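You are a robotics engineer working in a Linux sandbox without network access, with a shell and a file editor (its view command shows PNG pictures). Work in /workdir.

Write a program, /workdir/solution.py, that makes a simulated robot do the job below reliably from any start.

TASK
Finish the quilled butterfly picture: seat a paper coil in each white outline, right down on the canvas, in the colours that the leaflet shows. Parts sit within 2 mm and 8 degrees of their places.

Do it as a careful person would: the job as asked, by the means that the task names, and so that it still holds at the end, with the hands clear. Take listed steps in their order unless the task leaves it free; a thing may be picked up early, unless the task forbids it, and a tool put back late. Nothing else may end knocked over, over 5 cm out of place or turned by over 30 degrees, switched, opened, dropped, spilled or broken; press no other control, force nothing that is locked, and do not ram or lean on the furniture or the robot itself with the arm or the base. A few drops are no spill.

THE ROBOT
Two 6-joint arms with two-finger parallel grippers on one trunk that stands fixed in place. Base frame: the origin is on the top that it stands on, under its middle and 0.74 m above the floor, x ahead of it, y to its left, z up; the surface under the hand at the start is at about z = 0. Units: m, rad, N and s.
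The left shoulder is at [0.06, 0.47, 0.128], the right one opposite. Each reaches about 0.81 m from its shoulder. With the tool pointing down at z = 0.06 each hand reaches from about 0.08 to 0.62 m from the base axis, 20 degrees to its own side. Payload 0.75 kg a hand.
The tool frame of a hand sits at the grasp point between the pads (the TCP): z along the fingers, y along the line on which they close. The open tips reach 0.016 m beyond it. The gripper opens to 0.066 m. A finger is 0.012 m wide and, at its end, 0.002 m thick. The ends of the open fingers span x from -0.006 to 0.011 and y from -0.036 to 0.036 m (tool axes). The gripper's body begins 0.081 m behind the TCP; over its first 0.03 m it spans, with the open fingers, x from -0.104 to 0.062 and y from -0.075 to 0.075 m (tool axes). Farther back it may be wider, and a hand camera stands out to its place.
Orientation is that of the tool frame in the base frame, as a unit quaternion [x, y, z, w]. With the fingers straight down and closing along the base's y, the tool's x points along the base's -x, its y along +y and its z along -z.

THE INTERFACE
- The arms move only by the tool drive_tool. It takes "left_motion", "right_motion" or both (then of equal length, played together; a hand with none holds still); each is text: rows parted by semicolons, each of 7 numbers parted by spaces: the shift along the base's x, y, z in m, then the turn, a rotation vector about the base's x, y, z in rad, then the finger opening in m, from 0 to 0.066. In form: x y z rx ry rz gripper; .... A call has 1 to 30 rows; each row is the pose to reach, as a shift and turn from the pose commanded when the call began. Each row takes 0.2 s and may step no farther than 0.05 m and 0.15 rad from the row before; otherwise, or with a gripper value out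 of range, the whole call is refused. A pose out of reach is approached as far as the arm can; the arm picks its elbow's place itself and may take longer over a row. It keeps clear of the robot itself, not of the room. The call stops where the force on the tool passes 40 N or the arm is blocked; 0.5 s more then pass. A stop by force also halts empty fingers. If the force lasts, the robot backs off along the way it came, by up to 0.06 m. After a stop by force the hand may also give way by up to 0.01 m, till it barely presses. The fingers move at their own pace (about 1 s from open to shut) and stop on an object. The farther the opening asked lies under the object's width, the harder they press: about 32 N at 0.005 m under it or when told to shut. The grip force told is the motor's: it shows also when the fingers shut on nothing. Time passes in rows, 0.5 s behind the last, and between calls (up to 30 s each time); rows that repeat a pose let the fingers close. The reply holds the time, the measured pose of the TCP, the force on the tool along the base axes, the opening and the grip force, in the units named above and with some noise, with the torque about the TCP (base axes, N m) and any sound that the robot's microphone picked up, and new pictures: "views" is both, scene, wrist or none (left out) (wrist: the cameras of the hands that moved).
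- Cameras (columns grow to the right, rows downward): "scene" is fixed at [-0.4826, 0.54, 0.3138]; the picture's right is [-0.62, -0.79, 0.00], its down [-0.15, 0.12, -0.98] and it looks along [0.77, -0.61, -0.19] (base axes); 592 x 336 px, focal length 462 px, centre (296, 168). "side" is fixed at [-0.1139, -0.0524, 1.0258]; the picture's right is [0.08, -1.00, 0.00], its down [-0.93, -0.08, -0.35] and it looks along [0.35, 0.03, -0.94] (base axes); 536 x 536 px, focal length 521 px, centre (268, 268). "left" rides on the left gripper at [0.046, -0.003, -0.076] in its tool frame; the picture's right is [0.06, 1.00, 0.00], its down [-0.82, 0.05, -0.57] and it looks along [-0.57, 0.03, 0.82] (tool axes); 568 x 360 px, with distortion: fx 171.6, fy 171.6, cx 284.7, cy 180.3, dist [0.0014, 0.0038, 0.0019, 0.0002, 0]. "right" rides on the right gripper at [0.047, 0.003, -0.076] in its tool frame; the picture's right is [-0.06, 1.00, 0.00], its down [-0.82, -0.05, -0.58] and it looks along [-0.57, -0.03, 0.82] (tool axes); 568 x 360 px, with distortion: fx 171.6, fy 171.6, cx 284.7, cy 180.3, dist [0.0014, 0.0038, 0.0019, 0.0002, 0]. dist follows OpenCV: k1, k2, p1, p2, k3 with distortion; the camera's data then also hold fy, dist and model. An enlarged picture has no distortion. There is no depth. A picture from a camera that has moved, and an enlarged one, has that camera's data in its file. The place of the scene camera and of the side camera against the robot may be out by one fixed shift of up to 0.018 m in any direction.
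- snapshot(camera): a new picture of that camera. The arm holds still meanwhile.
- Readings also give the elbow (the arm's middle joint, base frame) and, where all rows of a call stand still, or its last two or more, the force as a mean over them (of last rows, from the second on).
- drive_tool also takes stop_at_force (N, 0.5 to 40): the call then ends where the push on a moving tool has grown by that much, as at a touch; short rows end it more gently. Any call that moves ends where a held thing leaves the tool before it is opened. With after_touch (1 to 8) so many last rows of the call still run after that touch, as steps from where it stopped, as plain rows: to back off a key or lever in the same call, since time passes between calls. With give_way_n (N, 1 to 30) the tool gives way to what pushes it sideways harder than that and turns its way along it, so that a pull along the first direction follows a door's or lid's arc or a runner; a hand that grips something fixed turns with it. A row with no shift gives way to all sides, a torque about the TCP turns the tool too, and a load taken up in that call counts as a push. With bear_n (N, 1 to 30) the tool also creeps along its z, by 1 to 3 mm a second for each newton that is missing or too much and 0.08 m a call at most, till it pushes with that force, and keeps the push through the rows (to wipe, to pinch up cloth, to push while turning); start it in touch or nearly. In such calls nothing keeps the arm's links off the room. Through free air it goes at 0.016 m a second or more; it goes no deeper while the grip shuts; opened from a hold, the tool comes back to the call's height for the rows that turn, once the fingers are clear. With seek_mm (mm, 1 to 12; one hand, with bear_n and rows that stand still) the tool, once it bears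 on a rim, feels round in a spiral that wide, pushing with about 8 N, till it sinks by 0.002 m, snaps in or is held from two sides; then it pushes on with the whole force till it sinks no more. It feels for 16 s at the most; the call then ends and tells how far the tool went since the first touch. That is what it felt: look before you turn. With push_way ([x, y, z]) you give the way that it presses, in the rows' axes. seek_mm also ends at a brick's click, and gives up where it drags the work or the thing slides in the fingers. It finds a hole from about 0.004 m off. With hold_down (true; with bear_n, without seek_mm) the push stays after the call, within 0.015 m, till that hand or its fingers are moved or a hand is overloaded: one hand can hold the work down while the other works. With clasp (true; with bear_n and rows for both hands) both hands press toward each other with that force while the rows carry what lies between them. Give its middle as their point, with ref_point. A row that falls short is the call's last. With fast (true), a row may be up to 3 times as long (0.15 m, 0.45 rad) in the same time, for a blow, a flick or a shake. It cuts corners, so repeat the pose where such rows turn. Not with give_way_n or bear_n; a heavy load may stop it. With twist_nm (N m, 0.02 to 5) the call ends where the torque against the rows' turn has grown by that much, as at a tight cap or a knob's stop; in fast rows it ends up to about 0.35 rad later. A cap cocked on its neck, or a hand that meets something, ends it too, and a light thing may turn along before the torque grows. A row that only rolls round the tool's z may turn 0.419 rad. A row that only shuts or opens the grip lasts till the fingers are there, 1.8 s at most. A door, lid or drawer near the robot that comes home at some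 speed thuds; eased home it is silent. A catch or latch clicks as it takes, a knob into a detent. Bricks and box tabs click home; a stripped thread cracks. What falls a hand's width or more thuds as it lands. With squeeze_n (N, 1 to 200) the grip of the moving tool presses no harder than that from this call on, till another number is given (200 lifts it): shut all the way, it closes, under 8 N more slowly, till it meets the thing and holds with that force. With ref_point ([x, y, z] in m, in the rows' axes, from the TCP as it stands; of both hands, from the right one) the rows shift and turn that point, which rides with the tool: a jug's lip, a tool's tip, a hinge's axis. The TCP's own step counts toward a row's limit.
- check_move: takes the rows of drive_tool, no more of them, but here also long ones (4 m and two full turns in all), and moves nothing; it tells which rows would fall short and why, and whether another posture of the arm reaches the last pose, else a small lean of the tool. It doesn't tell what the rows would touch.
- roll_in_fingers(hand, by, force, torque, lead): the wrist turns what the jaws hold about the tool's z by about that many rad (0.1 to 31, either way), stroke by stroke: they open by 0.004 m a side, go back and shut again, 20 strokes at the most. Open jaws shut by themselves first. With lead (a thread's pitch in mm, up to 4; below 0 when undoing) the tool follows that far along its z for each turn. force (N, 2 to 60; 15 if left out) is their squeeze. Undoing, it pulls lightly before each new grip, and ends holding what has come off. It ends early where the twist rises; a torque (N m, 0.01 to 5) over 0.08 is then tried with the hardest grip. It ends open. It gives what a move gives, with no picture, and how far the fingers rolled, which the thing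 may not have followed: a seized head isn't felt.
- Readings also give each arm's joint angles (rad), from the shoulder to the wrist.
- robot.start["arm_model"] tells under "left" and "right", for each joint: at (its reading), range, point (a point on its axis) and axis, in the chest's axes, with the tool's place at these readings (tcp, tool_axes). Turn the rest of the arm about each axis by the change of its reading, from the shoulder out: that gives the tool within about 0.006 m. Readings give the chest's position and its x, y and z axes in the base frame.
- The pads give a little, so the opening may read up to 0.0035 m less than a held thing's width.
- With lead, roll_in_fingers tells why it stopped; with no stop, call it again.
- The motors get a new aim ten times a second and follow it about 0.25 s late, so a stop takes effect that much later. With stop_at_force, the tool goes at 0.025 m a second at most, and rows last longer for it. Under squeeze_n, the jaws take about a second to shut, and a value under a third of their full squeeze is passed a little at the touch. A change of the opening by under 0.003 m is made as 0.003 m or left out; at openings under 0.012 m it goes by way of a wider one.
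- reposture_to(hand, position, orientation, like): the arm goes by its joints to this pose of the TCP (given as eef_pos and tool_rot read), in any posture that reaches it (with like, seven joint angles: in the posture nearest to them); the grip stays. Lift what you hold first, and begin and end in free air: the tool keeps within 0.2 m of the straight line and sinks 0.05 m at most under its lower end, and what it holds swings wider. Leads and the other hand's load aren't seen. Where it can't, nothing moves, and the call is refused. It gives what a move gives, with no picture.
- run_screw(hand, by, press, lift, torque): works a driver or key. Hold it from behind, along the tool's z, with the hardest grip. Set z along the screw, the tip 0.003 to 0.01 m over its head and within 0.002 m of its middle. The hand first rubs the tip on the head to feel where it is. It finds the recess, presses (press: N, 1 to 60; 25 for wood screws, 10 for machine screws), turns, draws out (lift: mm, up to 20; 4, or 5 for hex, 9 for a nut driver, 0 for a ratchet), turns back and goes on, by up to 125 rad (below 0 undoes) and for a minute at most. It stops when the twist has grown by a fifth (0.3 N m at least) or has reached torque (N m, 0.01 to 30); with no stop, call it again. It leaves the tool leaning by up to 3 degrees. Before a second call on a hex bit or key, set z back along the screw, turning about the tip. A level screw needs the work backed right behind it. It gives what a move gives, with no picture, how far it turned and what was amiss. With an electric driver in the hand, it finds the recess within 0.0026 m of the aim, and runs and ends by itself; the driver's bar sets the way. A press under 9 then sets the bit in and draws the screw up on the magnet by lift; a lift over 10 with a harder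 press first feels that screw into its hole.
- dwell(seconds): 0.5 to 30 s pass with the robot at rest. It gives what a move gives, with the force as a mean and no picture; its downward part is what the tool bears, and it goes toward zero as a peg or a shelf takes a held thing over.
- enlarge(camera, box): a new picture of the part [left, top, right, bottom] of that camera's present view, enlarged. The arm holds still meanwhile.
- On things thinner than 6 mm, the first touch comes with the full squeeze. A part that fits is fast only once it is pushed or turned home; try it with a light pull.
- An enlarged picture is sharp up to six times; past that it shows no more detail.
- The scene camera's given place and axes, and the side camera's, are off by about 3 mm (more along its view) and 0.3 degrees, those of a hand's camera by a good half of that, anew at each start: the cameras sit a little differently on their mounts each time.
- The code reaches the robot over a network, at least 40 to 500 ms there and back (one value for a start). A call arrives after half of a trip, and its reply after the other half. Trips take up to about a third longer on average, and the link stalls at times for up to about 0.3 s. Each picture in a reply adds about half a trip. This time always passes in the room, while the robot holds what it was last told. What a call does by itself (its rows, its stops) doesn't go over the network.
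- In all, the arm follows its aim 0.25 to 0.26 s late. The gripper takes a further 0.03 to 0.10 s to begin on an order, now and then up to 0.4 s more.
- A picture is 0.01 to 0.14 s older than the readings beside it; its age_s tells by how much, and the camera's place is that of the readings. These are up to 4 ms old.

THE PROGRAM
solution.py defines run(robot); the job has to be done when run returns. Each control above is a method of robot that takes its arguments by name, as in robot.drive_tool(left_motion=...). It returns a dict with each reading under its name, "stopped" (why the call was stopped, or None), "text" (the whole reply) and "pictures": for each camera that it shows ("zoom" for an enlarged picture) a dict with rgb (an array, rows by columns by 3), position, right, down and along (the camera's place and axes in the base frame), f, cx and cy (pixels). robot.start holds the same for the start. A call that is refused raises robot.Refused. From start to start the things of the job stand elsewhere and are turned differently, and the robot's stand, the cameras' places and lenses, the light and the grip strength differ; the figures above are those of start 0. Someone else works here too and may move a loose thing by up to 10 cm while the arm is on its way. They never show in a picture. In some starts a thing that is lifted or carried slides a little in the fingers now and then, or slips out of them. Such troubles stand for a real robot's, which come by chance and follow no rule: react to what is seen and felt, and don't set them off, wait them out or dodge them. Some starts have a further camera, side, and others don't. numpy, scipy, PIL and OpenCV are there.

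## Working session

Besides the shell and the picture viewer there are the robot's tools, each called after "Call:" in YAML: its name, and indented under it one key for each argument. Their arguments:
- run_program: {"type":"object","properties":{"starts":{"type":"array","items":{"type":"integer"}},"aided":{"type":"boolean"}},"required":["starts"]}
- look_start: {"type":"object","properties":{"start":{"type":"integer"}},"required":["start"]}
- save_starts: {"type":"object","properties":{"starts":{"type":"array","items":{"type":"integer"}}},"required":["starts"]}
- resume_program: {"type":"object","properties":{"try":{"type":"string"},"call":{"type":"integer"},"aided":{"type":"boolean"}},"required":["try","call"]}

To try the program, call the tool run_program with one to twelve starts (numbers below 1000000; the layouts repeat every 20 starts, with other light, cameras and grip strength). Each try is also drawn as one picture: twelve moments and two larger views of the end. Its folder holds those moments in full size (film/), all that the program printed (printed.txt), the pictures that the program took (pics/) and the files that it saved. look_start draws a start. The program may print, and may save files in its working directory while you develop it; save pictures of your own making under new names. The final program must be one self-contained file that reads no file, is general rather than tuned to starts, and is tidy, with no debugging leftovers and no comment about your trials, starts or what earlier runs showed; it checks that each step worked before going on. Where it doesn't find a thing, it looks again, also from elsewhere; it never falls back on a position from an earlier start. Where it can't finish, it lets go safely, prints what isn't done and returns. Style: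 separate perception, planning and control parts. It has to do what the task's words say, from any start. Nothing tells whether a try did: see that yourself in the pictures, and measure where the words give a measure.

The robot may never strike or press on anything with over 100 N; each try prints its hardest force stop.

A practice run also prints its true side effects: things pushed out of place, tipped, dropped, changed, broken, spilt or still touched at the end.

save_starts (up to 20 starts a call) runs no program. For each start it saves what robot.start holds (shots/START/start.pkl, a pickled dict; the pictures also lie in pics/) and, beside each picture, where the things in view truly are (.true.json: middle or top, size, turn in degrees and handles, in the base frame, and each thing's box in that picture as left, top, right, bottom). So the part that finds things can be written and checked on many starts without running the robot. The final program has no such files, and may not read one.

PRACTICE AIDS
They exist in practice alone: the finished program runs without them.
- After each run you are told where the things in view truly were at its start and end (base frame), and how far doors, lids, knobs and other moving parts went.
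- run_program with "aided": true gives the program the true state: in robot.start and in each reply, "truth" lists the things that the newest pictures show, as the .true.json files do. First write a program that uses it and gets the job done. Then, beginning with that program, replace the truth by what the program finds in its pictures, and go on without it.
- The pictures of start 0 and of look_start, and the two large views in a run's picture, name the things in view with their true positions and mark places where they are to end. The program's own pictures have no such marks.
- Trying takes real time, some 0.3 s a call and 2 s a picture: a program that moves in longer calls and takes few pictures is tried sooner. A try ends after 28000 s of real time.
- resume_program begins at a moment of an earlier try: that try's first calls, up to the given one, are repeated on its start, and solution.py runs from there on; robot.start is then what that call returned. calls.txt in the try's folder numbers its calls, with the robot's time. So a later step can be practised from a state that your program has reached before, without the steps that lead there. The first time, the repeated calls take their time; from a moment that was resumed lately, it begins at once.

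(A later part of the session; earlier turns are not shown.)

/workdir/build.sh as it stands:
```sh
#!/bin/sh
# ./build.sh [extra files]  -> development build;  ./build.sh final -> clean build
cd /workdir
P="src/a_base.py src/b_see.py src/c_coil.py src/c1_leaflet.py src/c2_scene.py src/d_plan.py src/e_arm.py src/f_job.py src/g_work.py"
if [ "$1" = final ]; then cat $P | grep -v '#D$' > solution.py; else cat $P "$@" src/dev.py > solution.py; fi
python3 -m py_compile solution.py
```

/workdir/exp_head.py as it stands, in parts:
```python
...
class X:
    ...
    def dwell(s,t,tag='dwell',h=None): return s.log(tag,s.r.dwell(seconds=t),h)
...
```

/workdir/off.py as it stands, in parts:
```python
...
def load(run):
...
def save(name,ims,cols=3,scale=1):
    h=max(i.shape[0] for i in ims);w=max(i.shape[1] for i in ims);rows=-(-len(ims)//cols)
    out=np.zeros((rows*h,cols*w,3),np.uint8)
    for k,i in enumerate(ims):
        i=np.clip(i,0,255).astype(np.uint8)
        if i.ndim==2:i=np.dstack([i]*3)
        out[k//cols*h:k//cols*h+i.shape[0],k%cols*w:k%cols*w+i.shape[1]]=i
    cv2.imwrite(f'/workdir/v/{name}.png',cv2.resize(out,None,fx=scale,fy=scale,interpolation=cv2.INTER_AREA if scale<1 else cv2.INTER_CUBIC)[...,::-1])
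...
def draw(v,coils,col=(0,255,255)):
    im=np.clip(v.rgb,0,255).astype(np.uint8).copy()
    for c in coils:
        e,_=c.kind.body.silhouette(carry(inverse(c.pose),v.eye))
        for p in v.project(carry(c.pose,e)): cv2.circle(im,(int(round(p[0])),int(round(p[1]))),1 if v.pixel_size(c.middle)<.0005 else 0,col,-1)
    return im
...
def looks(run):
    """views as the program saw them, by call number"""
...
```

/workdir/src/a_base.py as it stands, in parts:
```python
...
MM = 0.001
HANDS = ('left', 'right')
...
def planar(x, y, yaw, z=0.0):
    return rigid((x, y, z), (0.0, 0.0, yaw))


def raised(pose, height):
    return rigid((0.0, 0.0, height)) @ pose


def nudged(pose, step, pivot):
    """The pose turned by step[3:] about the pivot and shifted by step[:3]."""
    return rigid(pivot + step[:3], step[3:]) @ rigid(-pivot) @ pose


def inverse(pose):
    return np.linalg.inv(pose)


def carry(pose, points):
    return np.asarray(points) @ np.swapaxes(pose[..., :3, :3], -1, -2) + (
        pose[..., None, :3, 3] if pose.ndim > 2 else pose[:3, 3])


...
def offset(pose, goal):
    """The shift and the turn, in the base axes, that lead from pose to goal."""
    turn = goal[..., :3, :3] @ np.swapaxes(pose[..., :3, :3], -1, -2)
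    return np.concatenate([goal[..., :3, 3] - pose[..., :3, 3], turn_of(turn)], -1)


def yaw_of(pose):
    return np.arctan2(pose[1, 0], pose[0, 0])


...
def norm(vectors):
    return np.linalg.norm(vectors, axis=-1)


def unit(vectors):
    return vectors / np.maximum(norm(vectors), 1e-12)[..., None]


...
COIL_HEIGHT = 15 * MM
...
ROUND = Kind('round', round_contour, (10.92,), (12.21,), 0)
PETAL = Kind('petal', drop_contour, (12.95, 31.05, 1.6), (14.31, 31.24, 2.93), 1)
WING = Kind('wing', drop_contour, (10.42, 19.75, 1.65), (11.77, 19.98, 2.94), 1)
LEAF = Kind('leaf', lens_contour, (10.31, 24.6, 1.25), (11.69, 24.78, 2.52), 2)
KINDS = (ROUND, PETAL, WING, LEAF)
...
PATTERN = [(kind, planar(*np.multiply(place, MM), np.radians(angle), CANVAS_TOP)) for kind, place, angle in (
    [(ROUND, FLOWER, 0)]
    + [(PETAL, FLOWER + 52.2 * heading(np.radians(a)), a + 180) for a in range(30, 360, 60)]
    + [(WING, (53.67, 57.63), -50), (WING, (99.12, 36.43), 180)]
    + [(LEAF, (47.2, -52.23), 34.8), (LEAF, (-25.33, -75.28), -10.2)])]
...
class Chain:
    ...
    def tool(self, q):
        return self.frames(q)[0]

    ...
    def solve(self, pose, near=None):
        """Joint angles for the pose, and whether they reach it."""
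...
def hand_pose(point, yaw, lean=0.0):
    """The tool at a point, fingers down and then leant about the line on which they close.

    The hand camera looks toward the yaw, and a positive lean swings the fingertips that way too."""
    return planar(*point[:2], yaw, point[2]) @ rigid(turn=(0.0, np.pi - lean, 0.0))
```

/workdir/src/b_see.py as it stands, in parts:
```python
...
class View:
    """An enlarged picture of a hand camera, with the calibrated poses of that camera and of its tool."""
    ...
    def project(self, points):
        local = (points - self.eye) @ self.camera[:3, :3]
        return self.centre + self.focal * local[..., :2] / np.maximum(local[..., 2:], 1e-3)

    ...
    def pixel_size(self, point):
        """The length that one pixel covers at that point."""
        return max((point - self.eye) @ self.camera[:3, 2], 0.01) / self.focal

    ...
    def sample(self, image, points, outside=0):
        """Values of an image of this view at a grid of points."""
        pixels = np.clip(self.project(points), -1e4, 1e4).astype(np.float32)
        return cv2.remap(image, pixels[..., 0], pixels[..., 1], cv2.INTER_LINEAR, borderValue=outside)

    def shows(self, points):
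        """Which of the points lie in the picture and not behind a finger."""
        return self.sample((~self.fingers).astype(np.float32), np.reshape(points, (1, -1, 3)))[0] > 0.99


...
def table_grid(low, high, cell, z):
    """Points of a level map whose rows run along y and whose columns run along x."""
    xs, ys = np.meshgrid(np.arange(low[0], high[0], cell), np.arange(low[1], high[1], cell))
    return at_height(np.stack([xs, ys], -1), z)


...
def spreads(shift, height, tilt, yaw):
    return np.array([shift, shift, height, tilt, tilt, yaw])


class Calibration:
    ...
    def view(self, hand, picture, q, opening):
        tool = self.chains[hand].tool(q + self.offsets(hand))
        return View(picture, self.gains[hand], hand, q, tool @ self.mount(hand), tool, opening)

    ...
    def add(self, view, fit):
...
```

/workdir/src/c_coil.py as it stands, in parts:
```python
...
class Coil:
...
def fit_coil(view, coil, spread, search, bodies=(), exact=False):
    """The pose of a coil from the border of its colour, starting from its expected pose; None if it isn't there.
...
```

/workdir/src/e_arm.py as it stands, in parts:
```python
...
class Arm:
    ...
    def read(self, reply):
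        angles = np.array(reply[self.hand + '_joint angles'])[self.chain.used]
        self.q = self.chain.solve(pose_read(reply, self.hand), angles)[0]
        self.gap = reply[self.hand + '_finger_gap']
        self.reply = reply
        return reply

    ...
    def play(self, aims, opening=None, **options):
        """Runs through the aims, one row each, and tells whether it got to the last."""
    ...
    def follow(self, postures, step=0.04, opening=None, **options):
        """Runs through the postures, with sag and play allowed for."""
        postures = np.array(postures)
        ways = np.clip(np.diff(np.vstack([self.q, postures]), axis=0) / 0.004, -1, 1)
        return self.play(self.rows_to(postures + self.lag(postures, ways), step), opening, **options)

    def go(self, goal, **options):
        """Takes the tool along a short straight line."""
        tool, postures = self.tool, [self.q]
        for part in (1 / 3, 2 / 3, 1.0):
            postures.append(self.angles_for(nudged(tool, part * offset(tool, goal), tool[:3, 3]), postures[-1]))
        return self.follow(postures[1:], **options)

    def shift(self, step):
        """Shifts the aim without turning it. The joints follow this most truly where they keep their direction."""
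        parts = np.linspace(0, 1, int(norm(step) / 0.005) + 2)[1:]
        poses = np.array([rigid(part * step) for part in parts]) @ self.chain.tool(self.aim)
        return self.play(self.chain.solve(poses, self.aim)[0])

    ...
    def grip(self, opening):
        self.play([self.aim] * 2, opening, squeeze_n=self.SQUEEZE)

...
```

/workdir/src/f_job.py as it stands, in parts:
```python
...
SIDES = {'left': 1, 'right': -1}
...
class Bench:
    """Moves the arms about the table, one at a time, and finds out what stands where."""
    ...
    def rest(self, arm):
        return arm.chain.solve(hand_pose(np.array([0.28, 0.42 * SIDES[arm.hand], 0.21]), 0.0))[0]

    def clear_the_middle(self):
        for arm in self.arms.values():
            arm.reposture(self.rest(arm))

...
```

```bash
cd /workdir && cat > src/x13.py <<'EOF'


def run(robot):
    b=Bench(robot);b.clear_the_middle()
    for hand in HANDS:
        arm=b.arms[hand];ch=arm.chain;s=SIDES[hand]
        for x,y in((.3,.3),(.42,.2),(.45,.08)):
            for mode in('dwell','rows','grip'):
                T=hand_pose(np.array([x,y*s,.13]),0.);arm.follow([ch.solve(T)[0]],opening=.035)
                arm.go(raised(T,-.022));arm.shift(np.array([0,0,-.011]));a=arm.tool;arm.shift(np.array([0,0,-.007]));p=arm.tool;t0=arm.reply['time'];out=['%.1f |'%((p-a)[2,3]*1e3)]
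                for k in range(3):
                    if mode=='dwell': arm.read(robot.dwell(seconds=.5))
                    if mode=='rows': arm.play([arm.aim]*2)
                    if mode=='grip': arm.grip((.02,.035,.02)[k])
                    out.append('%.1fs %s'%(arm.reply['time']-t0,((arm.tool-p)[:3,3]*1e3).round(1)))
                print('#',hand[0],x,mode,*out)
        arm.follow([b.rest(arm)])
EOF
./build.sh src/x13.py
```

```text
(no output)
```

Call:
run_program:
  starts: [26]

```text
start 26: the program ran to its end; ended at 171 s after 130 calls; force stops 0; side effects: none; picture: runs/029_start26/film.png
truly, at the start (base frame, m): round coil middle [0.191, 0.278, 0.008], turned -173.0 degrees; petal coil middle [0.485, 0.422, 0.008], turned 67.0 degrees; petal coil middle [0.346, 0.4, 0.008], turned -44.0 degrees; petal coil middle [0.182, -0.127, 0.008], turned 154.0 degrees; petal coil middle [0.114, 0.256, 0.008], turned 78.0 degrees; petal coil middle [0.331, -0.192, 0.008], turned -58.0 degrees; petal coil middle [0.518, 0.309, 0.008], turned -28.0 degrees; leaf coil middle [0.517, -0.008, 0.008], turned -72.0 degrees; leaf coil middle [0.432, -0.137, 0.008], turned -171.0 degrees; wing coil middle [0.299, -0.101, 0.008], turned -162.0 degrees; wing coil middle [0.171, -0.276, 0.008], turned 9.0 degrees; ribbon reel middle [0.66, -0.56, 0.011], turned -90.0 degrees; ribbon reel middle [0.675, -0.49, 0.011], turned -90.0 degrees; varnish tub middle [0.73, -0.39, 0.04], turned -90.0 degrees; ribbon reel middle [0.735, -0.545, 0.011], turned -90.0 degrees; quilling class sign middle [0.73, 0.52, 0.036], turned -74.0 degrees
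truly, at the end (base frame, m): round coil middle [0.191, 0.278, 0.008], turned -173.0 degrees; petal coil middle [0.485, 0.422, 0.008], turned 67.0 degrees; petal coil middle [0.346, 0.4, 0.008], turned -44.0 degrees; petal coil middle [0.182, -0.127, 0.008], turned 154.0 degrees; petal coil middle [0.114, 0.256, 0.008], turned 78.0 degrees; petal coil middle [0.331, -0.192, 0.008], turned -58.0 degrees; petal coil middle [0.518, 0.309, 0.008], turned -28.0 degrees; leaf coil middle [0.517, -0.008, 0.008], turned -72.0 degrees; leaf coil middle [0.432, -0.137, 0.008], turned -171.0 degrees; wing coil middle [0.299, -0.101, 0.008], turned -162.0 degrees; wing coil middle [0.171, -0.276, 0.008], turned 9.0 degrees; outlined canvas middle [0.33, 0.07, 0.011], turned -90.0 degrees; ribbon reel middle [0.675, -0.49, 0.011], turned -90.0 degrees
# l 0.3 dwell -7.1 | 1.2s [-0.1  0.2 -0.4] 2.4s [-0.2  0.3 -0.6] 3.6s [-0.   0.9 -1.5]
# l 0.3 rows -6.6 | 1.1s [-0.2  0.1 -0.5] 2.3s [-0.3  0.2 -0.8] 3.4s [-0.5  0.3 -1.1]
# l 0.3 grip -7.8 | 1.6s [-0.5  0.2 -1.6] 2.9s [-0.9 -0.  -1.9] 4.4s [-1.6 -0.2 -2. ]
# l 0.42 dwell -7.0 | 1.2s [-0.2  0.2 -0.5] 2.4s [-0.3  0.4 -0.9] 3.7s [-0.4  0.6 -1.3]
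# l 0.42 rows -6.6 | 1.1s [-0.1  0.1 -0.4] 2.3s [-0.  -0.1 -0.9] 3.4s [-0.1 -0.  -1.2]
# l 0.42 grip -7.8 | 1.5s [-0.2  0.8 -2.2] 2.9s [ 0.   1.2 -2.5] 4.4s [-0.1  1.3 -2.7]
# l 0.45 dwell -5.7 | 1.2s [0.  0.1 0.1] 2.4s [-0.1  0.1  0.2] 3.7s [-0.1  0.2  0.4]
# l 0.45 rows -9.2 | 1.2s [-0.  -0.  -0.2] 2.3s [-0.1  0.  -0.4] 3.4s [-0.1 -0.  -0.5]
# l 0.45 grip -4.7 | 1.5s [-0.   0.2 -0.8] 2.8s [-0.   0.3 -0.7] 4.3s [-0.1  0.4 -0.6]
# r 0.3 dwell -6.7 | 1.2s [-0.2 -0.1 -0.5] 2.5s [-0.2 -0.1 -1. ] 3.6s [-0.3 -0.2 -1.2]
# r 0.3 rows -6.1 | 1.2s [-0.5 -0.3 -0.6] 2.3s [-0.6 -0.5 -0.9] 3.5s [-0.8 -0.6 -1.1]
# r 0.3 grip -7.6 | 1.5s [-0.4 -0.4 -1.6] 2.9s [-0.5 -0.3 -1.9] 4.4s [-1.  -0.1 -2.5]
# r 0.42 dwell -7.3 | 1.2s [-0.2 -0.1 -0.4] 2.4s [-0.3 -0.  -1. ] 3.6s [-0.4  0.  -1.4]
# r 0.42 rows -7.9 | 1.2s [-0.1 -0.1 -0.5] 2.3s [-0.2 -0.4 -0.8] 3.4s [-0.2 -0.5 -1.2]
# r 0.42 grip -8.6 | 1.5s [-0.1 -0.2 -1.4] 2.9s [-0.2 -0.3 -1.7] 4.8s [-0.8 -0.1 -2.3]
# r 0.45 dwell -8.8 | 1.2s [-0.1 -0.   0. ] 2.4s [-0.1  0.1  0.1] 3.7s [-0.2  0.1  0.2]
# r 0.45 rows -2.1 | 1.2s [-0.   0.  -0.2] 2.3s [-0.1 -0.1 -0.3] 3.5s [-0.2 -0.1 -0.4]
# r 0.45 grip -4.8 | 1.5s [-0.1 -0.6 -2.5] 2.8s [ 0.  -0.5 -2.2] 4.4s [ 0.  -0.6 -2.1]
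#  || 130 calls
```

```bash
cd /workdir && cat > /tmp/f0.py <<'EOF'
exec(open('/workdir/off.py').read())
KK={k.name:k for k in KINDS};out=[]
for run in sorted(os.listdir('runs')):
    if not run.startswith(tuple(sys.argv[1:])): continue
    L,cal,V=looks(run);n=0;seen=set()
    for e in L[1:]:
        if 'kw' in e: n+=1
        if e['tag']=='coil' and not e['exact'] and V[n].width==.16:
            key=(e['colour'],round(e['before'][0,3],2),round(e['before'][1,3],2),e['search'])
            if key in seen: continue
            seen.add(key);v=V[n];out.append(dict(e,run=run,n=n,view={k:x for k,x in v.__dict__.items() if k!='picture'}))
pickle.dump(out,open('/tmp/lying.pkl','wb'));print(len(out))
EOF
python3 /tmp/f0.py 025 026; cat > /tmp/f1.py <<'EOF'
exec(open('/workdir/off.py').read())
KK={k.name:k for k in KINDS};D=pickle.load(open('/tmp/lying.pkl','rb'))
for d in D: v=View.__new__(View);v.__dict__=d['view'];d['v']=v;d['coil']=Coil(KK[d['kind']],d['colour'],d['before'])
if __name__=='__main__':
    import collections;S=collections.defaultdict(list);ims=[];fe=fit_edges
    def fit_edges(view,channel,*a):
        global CH,F;CH=channel;F=fe(view,channel,*a);return F
    for d in D:
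        F=None;fit_coil(d['v'],d['coil'],d['spread'],d['search'],d['bodies'])
        if F is None: print('nopaper',d['run'],d['n']);continue
        S[d['colour']].append(F.share)
        if F.share<.73 and d['search']>.005:
            v=d['v'];c=v.project(d['coil'].middle).astype(int);sl=np.s_[max(c[1]-100,0):c[1]+100,c[0]-100:c[0]+100]
            ims+=[draw(v,[Coil(d['coil'].kind,d['colour'],F.pose)])[sl],np.nan_to_num(255+CH*1500)[sl]];print(d['run'],d['n'],round(F.share,2),F.visible)
    for k,s in S.items(): print(k,len(s),np.percentile(s,[0,10,25,50]).round(2))
    save('a',ims,6)
EOF
python3 /tmp/f1.py
```

```text
288
025_start0 96 0.3 53
nopaper 026_start21 161
026_start24 52 0.5 48
026_start25 150 0.72 53
nopaper 026_start26 192
026_start29 50 0.67 48
026_start29 238 0.71 58
026_start31 130 0.45 53
026_start31 186 0.25 53
026_start31 236 0.51 53
yellow 25 [0.5  0.73 0.85 0.94]
purple 79 [0.91 0.94 0.96 1.  ]
pink 73 [0.3  0.98 0.98 1.  ]
green 56 [0.71 0.88 0.98 1.  ]
orange 53 [0.25 0.78 0.94 1.  ]
```

View /workdir/v/a.png

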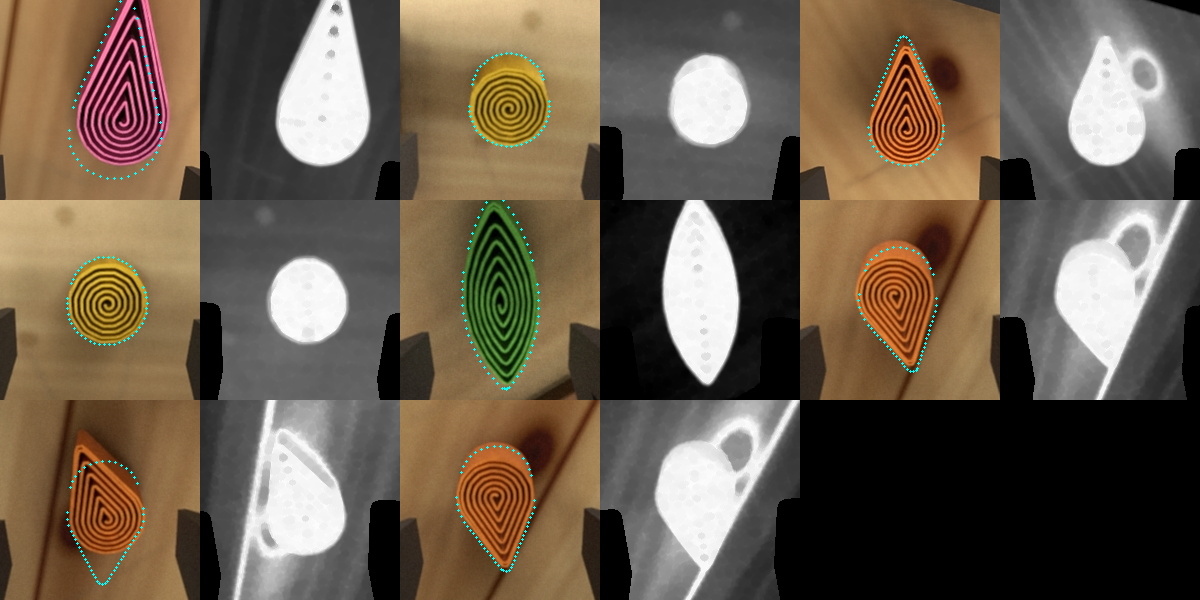

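```bash
cd /workdir && cat > /tmp/f2.py <<'EOF'
__name__='x';exec(open('/tmp/f1.py').read())
ims=[]
for k in KINDS:
    S=[d for d in D if d['coil'].kind is k and d['pose'] is not None and d['search']<.005 and d['v'].tool[2,2]<-.95]
    for d in S[::len(S)//6][:6]:
        g=table_grid((-.028,-.015),(.035,.015),.00015,COIL_HEIGHT)
        ims.append(d['v'].sample(d['v'].rgb,carry(d['pose'],g.reshape(-1,3)).reshape(g.shape)))
save('a',ims,3)
EOF
python3 /tmp/f2.py
```

```text
(no output)
```

View /workdir/v/a.png

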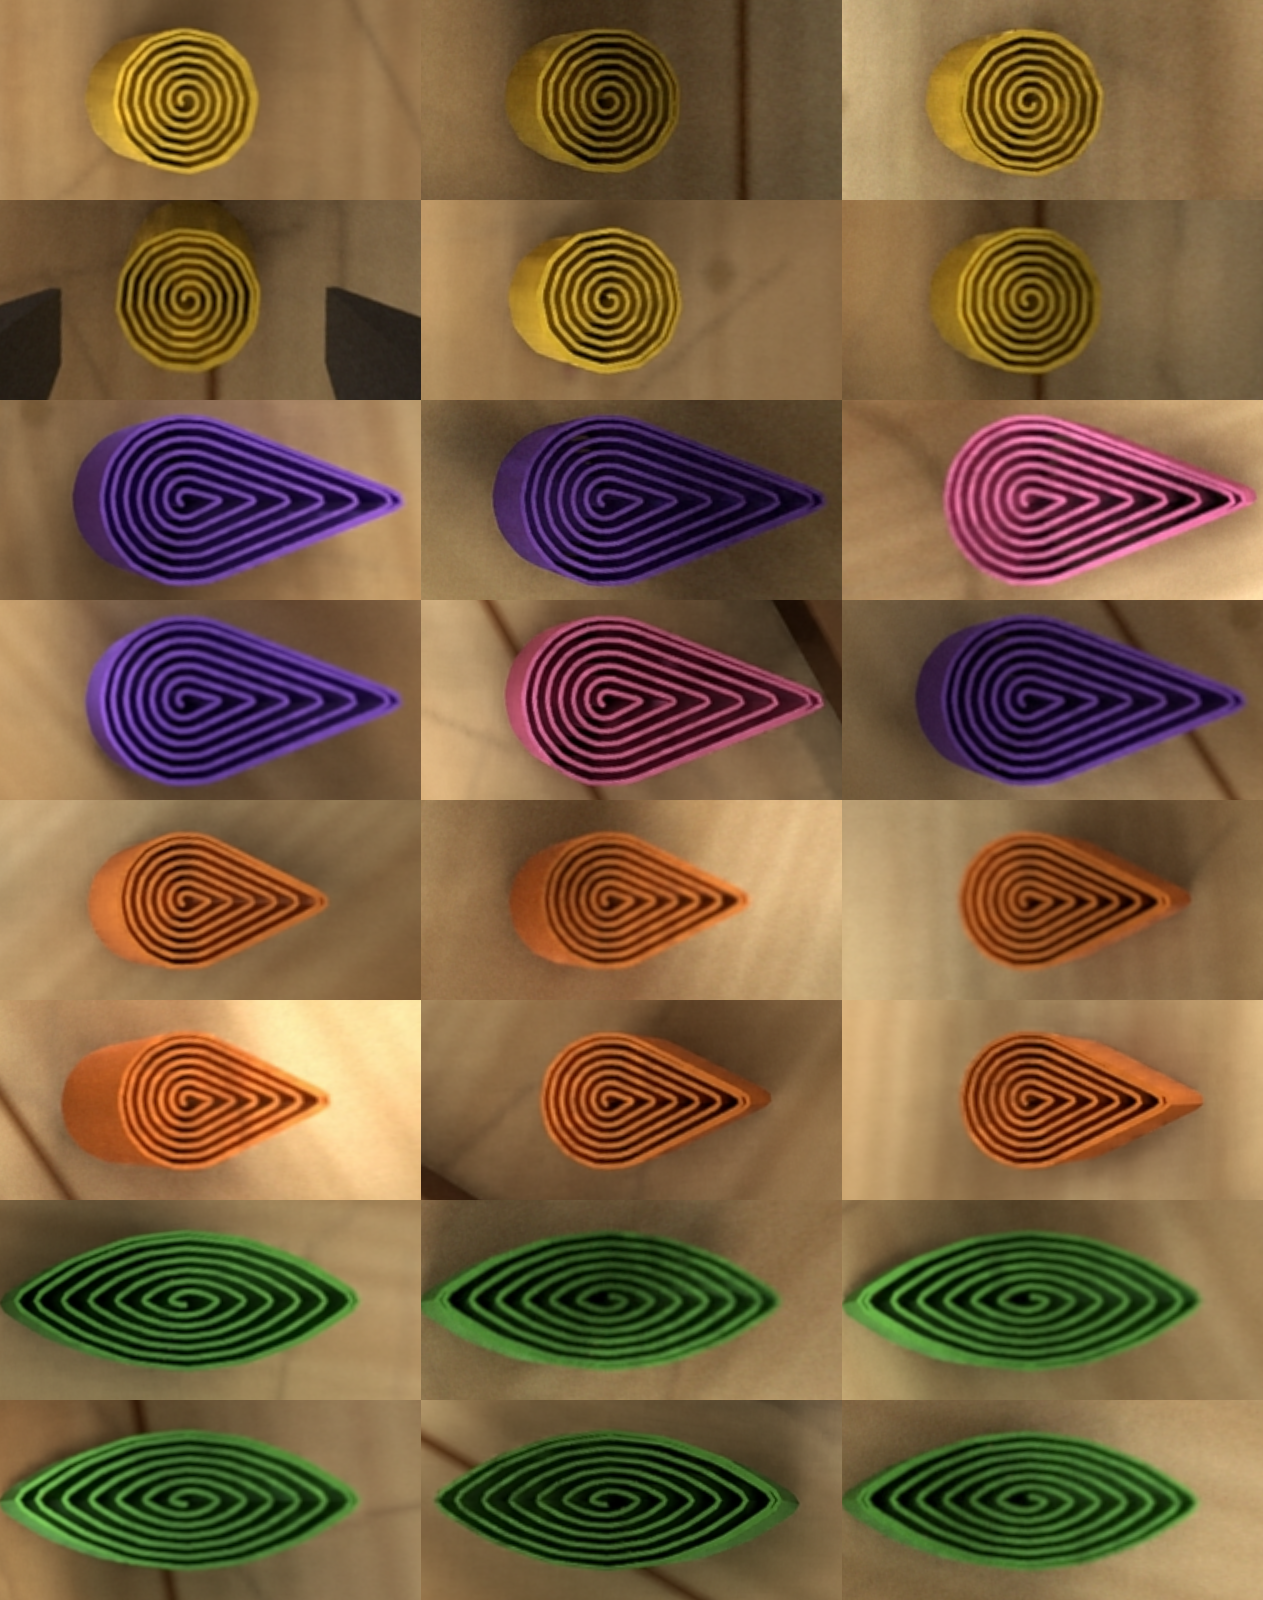

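```bash
cd /workdir && cat > /tmp/sp.py <<'EOF'
SP={ROUND:[.16,0,0],PETAL:[.16,0.,0],WING:[.16,0,0],LEAF:[.16,.5,0]}
CELL=.35*MM
def template(kind,par,sense=1):
    pitch,phase,mix=par[:3];body=kind.body
    grid=table_grid(body.points.min(0),body.points.max(0),CELL,COIL_HEIGHT);p=grid[...,:2]
    support=(body.points*body.normals).sum(1)
    inside=(p@body.normals.T-support).max(-1)<-1.3*MM
    if len(par)>3: p=p-(par[3]*MM,0);support=support-body.normals[:,0]*par[3]*MM
    support=support-.4*MM
    r=p@body.normals.T/support;g=r.max(-1);w=support[r.argmax(-1)]
    ang=np.arctan2(p[...,1],p[...,0])
    a=np.arctan2(body.points[:,1],body.points[:,0]);o=np.argsort(a);P=body.points[o];arc=np.r_[0,np.cumsum(norm(np.diff(P,axis=0)))];tot=arc[-1]+norm(P[0]-P[-1]);arc=(arc-np.interp(0,a[o],arc))/tot*2*np.pi
    fr=(ang+mix*np.interp(ang,a[o],arc-a[o],period=2*np.pi))/(2*np.pi)
    u=g/pitch-phase-sense*fr;d=(u-np.round(u))*pitch*w
    ridge=np.exp(-.5*(d/(.45*MM))**2).astype(np.float32)
    return grid,inside,(ridge-cv2.GaussianBlur(ridge,(0,0),1.2*MM/CELL))*inside
def lines(view,point):
    pixel=view.pixel_size(point);grey=np.log(view.rgb.max(2)+10)
    return np.where(view.fingers,0,cv2.GaussianBlur(grey,(0,0),.25*MM/pixel)-cv2.GaussianBlur(grey,(0,0),1.2*MM/pixel))
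def refine(view,img,pose,tpl,spread):
    grid,inside,T=tpl;pts=grid[inside];w=T[inside];ok=view.shows(carry(pose,pts));pts=pts[ok];w=unit(w[ok]-w[ok].mean());pivot=carry(pose,(0,0,COIL_HEIGHT))
    def miss(s):
        v=map_coordinates(img,view.project(carry(nudged(pose,s*spread,pivot),pts)).T[::-1],order=1)
        return np.r_[unit(v-v.mean())-w,.02*s]
    f=least_squares(miss,np.zeros(6),max_nfev=15,ftol=1e-4);return nudged(pose,f.x*spread,pivot),1-f.cost
EOF
cat > /tmp/f3.py <<'EOF'
__name__='x';exec(open('/tmp/f1.py').read());exec(open('/tmp/sp.py').read())
from scipy.optimize import minimize
spread=spreads(2*MM,2*MM,.03,.1)
for k in KINDS:
    S=[d for d in D if d['coil'].kind is k and d['pose'] is not None and d['search']<.005];S=S[::len(S)//10][:10]
    for d in S: d['img']=lines(d['v'],d['pose'][:3,3])
    def score(d,pose,t):
        v=map_coordinates(d['img'],d['v'].project(carry(pose,t[0][t[1]])).T[::-1],order=1);w=t[2][t[1]];return unit(v-v.mean())@unit(w-w.mean())
    yaws=np.arange(12)*np.pi/6 if k is ROUND else np.arange(k.symmetry)*np.pi
    best=max((np.mean([max(score(d,d['pose']@planar(0,0,y),t) for y in yaws) for d in S]),pitch,phase,sense) for pitch in np.arange(.14,.19,.005) for phase in ((0,) if k is ROUND else np.arange(0,1,.125)) for sense in(1,-1) for t in[template(k,[pitch,phase,0],sense)])
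    print(k.name,best);par=np.array([best[1],best[2],0,0]);sense=best[3];t=template(k,par,sense)
    for d in S: d['P']=d['pose']@planar(0,0,max(yaws,key=lambda y:score(d,d['pose']@planar(0,0,y),t)))
    for it in range(3):
        t=template(k,par,sense);R=[refine(d['v'],d['img'],d['P'],t,spreads(2*MM,.3*MM,.003,.1)) for d in S]
        for d,r in zip(S,R): d['P']=r[0]
        f=minimize(lambda p:-np.mean([score(d,d['P'],t) for t in[template(k,p,sense)] for d in S]),par,method='Nelder-Mead',options=dict(initial_simplex=par+np.vstack([np.zeros(4),np.diag([.003,.05,.3,.2])]),maxfev=120));par=f.x
        print('   ',par,-f.fun,np.array([r[1] for r in R]).round(2))
    print('   centre shift',np.array([carry(inverse(d['pose'])@d['P'],(0,0,COIL_HEIGHT))*1e3-(0,0,15) for d in S]).mean(0))
EOF
OMP_NUM_THREADS=1 python3 /tmp/f3.py
```

```text
round (np.float32(0.7027976), np.float64(0.16000000000000003), 0, 1)
    [ 0.158  0.06   0.275 -0.004] 0.8954585194587708 [0.88 0.86 0.88 0.88 0.89 0.9  0.88 0.91 0.88 0.93]
    [ 0.158  0.06   0.433 -0.006] 0.8956664800643921 [0.9  0.88 0.88 0.88 0.89 0.9  0.9  0.92 0.89 0.92]
    [ 0.158  0.06   0.714 -0.005] 0.8958154916763306 [0.9  0.88 0.88 0.88 0.89 0.9  0.9  0.92 0.89 0.92]
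   centre shift [ 0.059  0.065 -0.001]
petal (np.float32(0.7563888), np.float64(0.16000000000000003), np.float64(0.875), 1)
    [ 0.158  0.983  0.101 -0.114] 0.897607684135437 [0.83 0.88 0.8  0.89 0.82 0.89 0.85 0.81 0.75 0.89]
    [ 0.158  0.985  0.183 -0.165] 0.904430091381073 [0.92 0.91 0.9  0.9  0.89 0.93 0.93 0.91 0.82 0.92]
    [ 0.158  0.985  0.256 -0.202] 0.9065853357315063 [0.93 0.91 0.91 0.91 0.89 0.93 0.93 0.91 0.83 0.92]
   centre shift [-0.093  0.116  0.044]
wing (np.float32(0.7338977), np.float64(0.16000000000000003), np.float64(0.0), 1)
    [ 0.158 -0.002  0.194  0.013] 0.8903636932373047 [0.85 0.78 0.85 0.81 0.86 0.89 0.81 0.89 0.86 0.76]
    [ 0.158 -0.008  0.268 -0.013] 0.8960506319999695 [0.91 0.85 0.9  0.9  0.9  0.88 0.91 0.89 0.9  0.91]
    [ 0.158 -0.007  0.327 -0.032] 0.8969064950942993 [0.91 0.85 0.9  0.9  0.9  0.88 0.91 0.89 0.9  0.91]
   centre shift [ 0.017  0.016 -0.083]
leaf (np.float32(0.81790984), np.float64(0.16000000000000003), np.float64(0.625), 1)
    [0.159 0.583 0.63  0.022] 0.915516197681427 [0.89 0.84 0.85 0.83 0.85 0.77 0.82 0.82 0.89 0.87]
    [0.159 0.582 0.776 0.048] 0.9206575155258179 [0.93 0.94 0.9  0.91 0.92 0.91 0.92 0.93 0.94 0.91]
    [0.159 0.582 0.843 0.07 ] 0.9213692545890808 [0.93 0.94 0.9  0.91 0.92 0.91 0.93 0.93 0.94 0.91]
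   centre shift [ 0.02   0.014 -0.072]
```

```bash
cd /workdir && cat > /tmp/g0.py <<'EOF'
exec(open('/workdir/off.py').read())
KK={k.name:k for k in KINDS};out=[]
def vd(v): return {k:x for k,x in v.__dict__.items() if k!='picture'}
for run in sorted(os.listdir('runs')):
    if not run.startswith(tuple(sys.argv[1:])): continue
    L,cal,V=looks(run);n=0;last=None;cv=None;cnt=0
    for e in L[1:]:
        if 'kw' in e: n+=1
        if e['tag']=='coil' and e['exact'] and e['pose'] is not None: last=dict(e,run=run,n=n,view=vd(V[n]),what='held',held=inverse(e['tool'])@e['pose']);out.append(last)
        if e['tag']=='canvas':
            cv=e['pose'] if e['pose'] is not None else e['before']
            if last and last['n']==n: last['canvas']=cv
        if e['tag']=='look' and last and n==last['n']+3 and V[n].width==.12: out.append(dict(last,n=n,view=vd(V[n]),what='contact',pose=V[n].tool@last['held']))
        if e['tag']=='confirm':
            k,p=PATTERN[e['outline']];out.append(dict(run=run,n=n,view=vd(V[n]),what='confirm',kind=k.name,colour=e['colours'][e['outline']],pose=e['canvas']@p,canvas=e['canvas'],outline=e['outline']))
pickle.dump(out,open('/tmp/held.pkl','wb'));print(len(out))
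EOF
python3 /tmp/g0.py 025 026; cat > /tmp/g1.py <<'EOF'
exec(open('/workdir/off.py').read());exec(open('/tmp/sp.py').read())
KK={k.name:k for k in KINDS};D=pickle.load(open('/tmp/held.pkl','rb'))
for d in D: v=View.__new__(View);v.__dict__=d['view'];d['v']=v;d['k']=KK[d['kind']]
if __name__=='__main__':
  for mix in(0,1):
    PAR={ROUND:[.158,.06,mix],PETAL:[.158,0,mix],WING:[.158,0,mix],LEAF:[.159,.08,mix]};TP={k:template(k,PAR[k]) for k in KINDS}
    def fit(d):
        k=d['k'];img=lines(d['v'],d['pose'][:3,3]);t=TP[k];w=unit(t[2][t[1]]-t[2][t[1]].mean())
        def sc(P):
            v=map_coordinates(img,d['v'].project(carry(P,t[0][t[1]][::3])).T[::-1],order=1);return unit(v-v.mean())@w[::3]
        yaws=np.arange(8)*np.pi/4 if k is ROUND else np.arange(k.symmetry)*np.pi
        G=[(sc(P),y,P) for y in yaws for x in(-.6,0,.6) for yy in(-.6,0,.6) for P in[d['pose']@planar(x*MM,yy*MM,y)]];_,y,P=max(G,key=lambda g:g[0])
        P,s=refine(d['v'],img,P,t,spreads(2*MM,2*MM,.05,.1 if k is not ROUND else 1))
        return P@planar(0,0,-yaw_of(inverse(d['pose'])@P) if k is ROUND else -y),s
    for what in('held','confirm'):
        for k in KINDS:
            R=[]
            for d in [d for d in D if d['what']==what and d['k'] is k][:40]:
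                P,s=fit(d);ref=d['pose']
                # in axes: x away from the camera
                top=carry(ref,(k.centre,0,COIL_HEIGHT));a=top-d['v'].eye;A=planar(0,0,np.arctan2(a[1],a[0]))[:3,:3]
                R.append(np.r_[(carry(P,(k.centre,0,COIL_HEIGHT))-top)@A*1e3,offset(ref,P)[3:]@A*57.3,(carry(P,(k.centre,0,0))-carry(ref,(k.centre,0,0)))@A*1e3,s])
            R=np.array(R);print(mix,what,'%-5s'%k.name,'med',np.median(R,0).round(2),'sd',R.std(0).round(2),'min %.2f'%R[:,-1].min())
EOF
OMP_NUM_THREADS=1 python3 /tmp/g1.py
```

```text
537
0 held round med [ 0.08 -0.06 -0.01  0.07  0.33 -0.   -0.01 -0.04 -0.01  0.85] sd [0.21 0.05 0.27 0.13 0.9  0.01 0.09 0.05 0.27 0.03] min 0.78
0 held petal med [ 0.18  0.13 -0.2   0.18  0.38 -0.    0.05  0.17 -0.21  0.88] sd [0.2  0.12 0.17 0.15 0.42 0.23 0.13 0.12 0.17 0.03] min 0.83
0 held wing  med [-0.01 -0.06  0.01  0.13 -0.08 -0.11  0.   -0.01  0.01  0.89] sd [0.13 0.21 0.07 0.18 0.28 0.22 0.12 0.18 0.07 0.03] min 0.78
0 held leaf  med [-0.01  0.01 -0.04  0.15  0.14  0.33 -0.05  0.05 -0.04  0.87] sd [0.09 0.05 0.07 0.14 0.2  0.14 0.08 0.05 0.07 0.02] min 0.81
0 confirm round med [ 0.04 -0.08  0.07  0.   -0.06  0.   -0.15 -0.09  0.07  0.9 ] sd [0.29 0.22 0.29 0.1  0.7  0.   0.35 0.23 0.29 0.02] min 0.87
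0 confirm petal med [ 0.13  0.16 -0.28  0.26  0.44 -0.06  0.    0.25 -0.28  0.91] sd [0.41 0.38 0.18 0.16 0.3  0.3  0.4  0.38 0.18 0.01] min 0.86
0 confirm wing  med [ 0.46  0.13 -0.07  0.25  0.34 -0.06  0.35  0.26 -0.07  0.92] sd [0.49 0.26 0.08 0.15 0.24 0.28 0.47 0.25 0.08 0.01] min 0.89
0 confirm leaf  med [-0.07  0.02 -0.32  0.36  0.98  0.41 -0.32  0.12 -0.32  0.91] sd [0.31 0.3  0.26 0.31 0.33 0.28 0.34 0.31 0.26 0.02] min 0.88
1 held round med [ 0.08 -0.06 -0.01  0.07  0.33 -0.   -0.01 -0.04 -0.01  0.85] sd [0.21 0.05 0.27 0.13 0.9  0.01 0.09 0.05 0.27 0.03] min 0.78
1 held petal med [ 0.16 -0.   -0.18 -0.04  0.45  0.08  0.06 -0.01 -0.18  0.88] sd [0.2  0.04 0.19 0.13 0.44 0.22 0.12 0.05 0.19 0.02] min 0.84
1 held wing  med [-0.01  0.    0.02 -0.01 -0.05 -0.01  0.    0.    0.02  0.89] sd [0.13 0.16 0.07 0.19 0.28 0.19 0.12 0.12 0.07 0.03] min 0.79
1 held leaf  med [-0.01  0.   -0.05  0.04  0.11  0.05 -0.04  0.01 -0.05  0.88] sd [0.1  0.04 0.08 0.09 0.17 0.12 0.08 0.04 0.08 0.02] min 0.83
1 confirm round med [ 0.04 -0.08  0.07  0.   -0.06  0.   -0.15 -0.09  0.07  0.9 ] sd [0.29 0.22 0.29 0.1  0.7  0.   0.35 0.23 0.29 0.02] min 0.87
1 confirm petal med [ 0.11  0.12 -0.28 -0.03  0.45  0.06 -0.05  0.15 -0.27  0.92] sd [0.41 0.4  0.16 0.14 0.35 0.29 0.4  0.39 0.16 0.01] min 0.87
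1 confirm wing  med [ 0.46  0.15 -0.06  0.01  0.32  0.02  0.37  0.15 -0.06  0.92] sd [0.49 0.25 0.09 0.09 0.25 0.28 0.47 0.26 0.09 0.02] min 0.89
1 confirm leaf  med [-0.06  0.02 -0.33  0.07  0.97  0.08 -0.28  0.05 -0.32  0.92] sd [0.31 0.3  0.27 0.27 0.36 0.26 0.35 0.31 0.27 0.02] min 0.89
```

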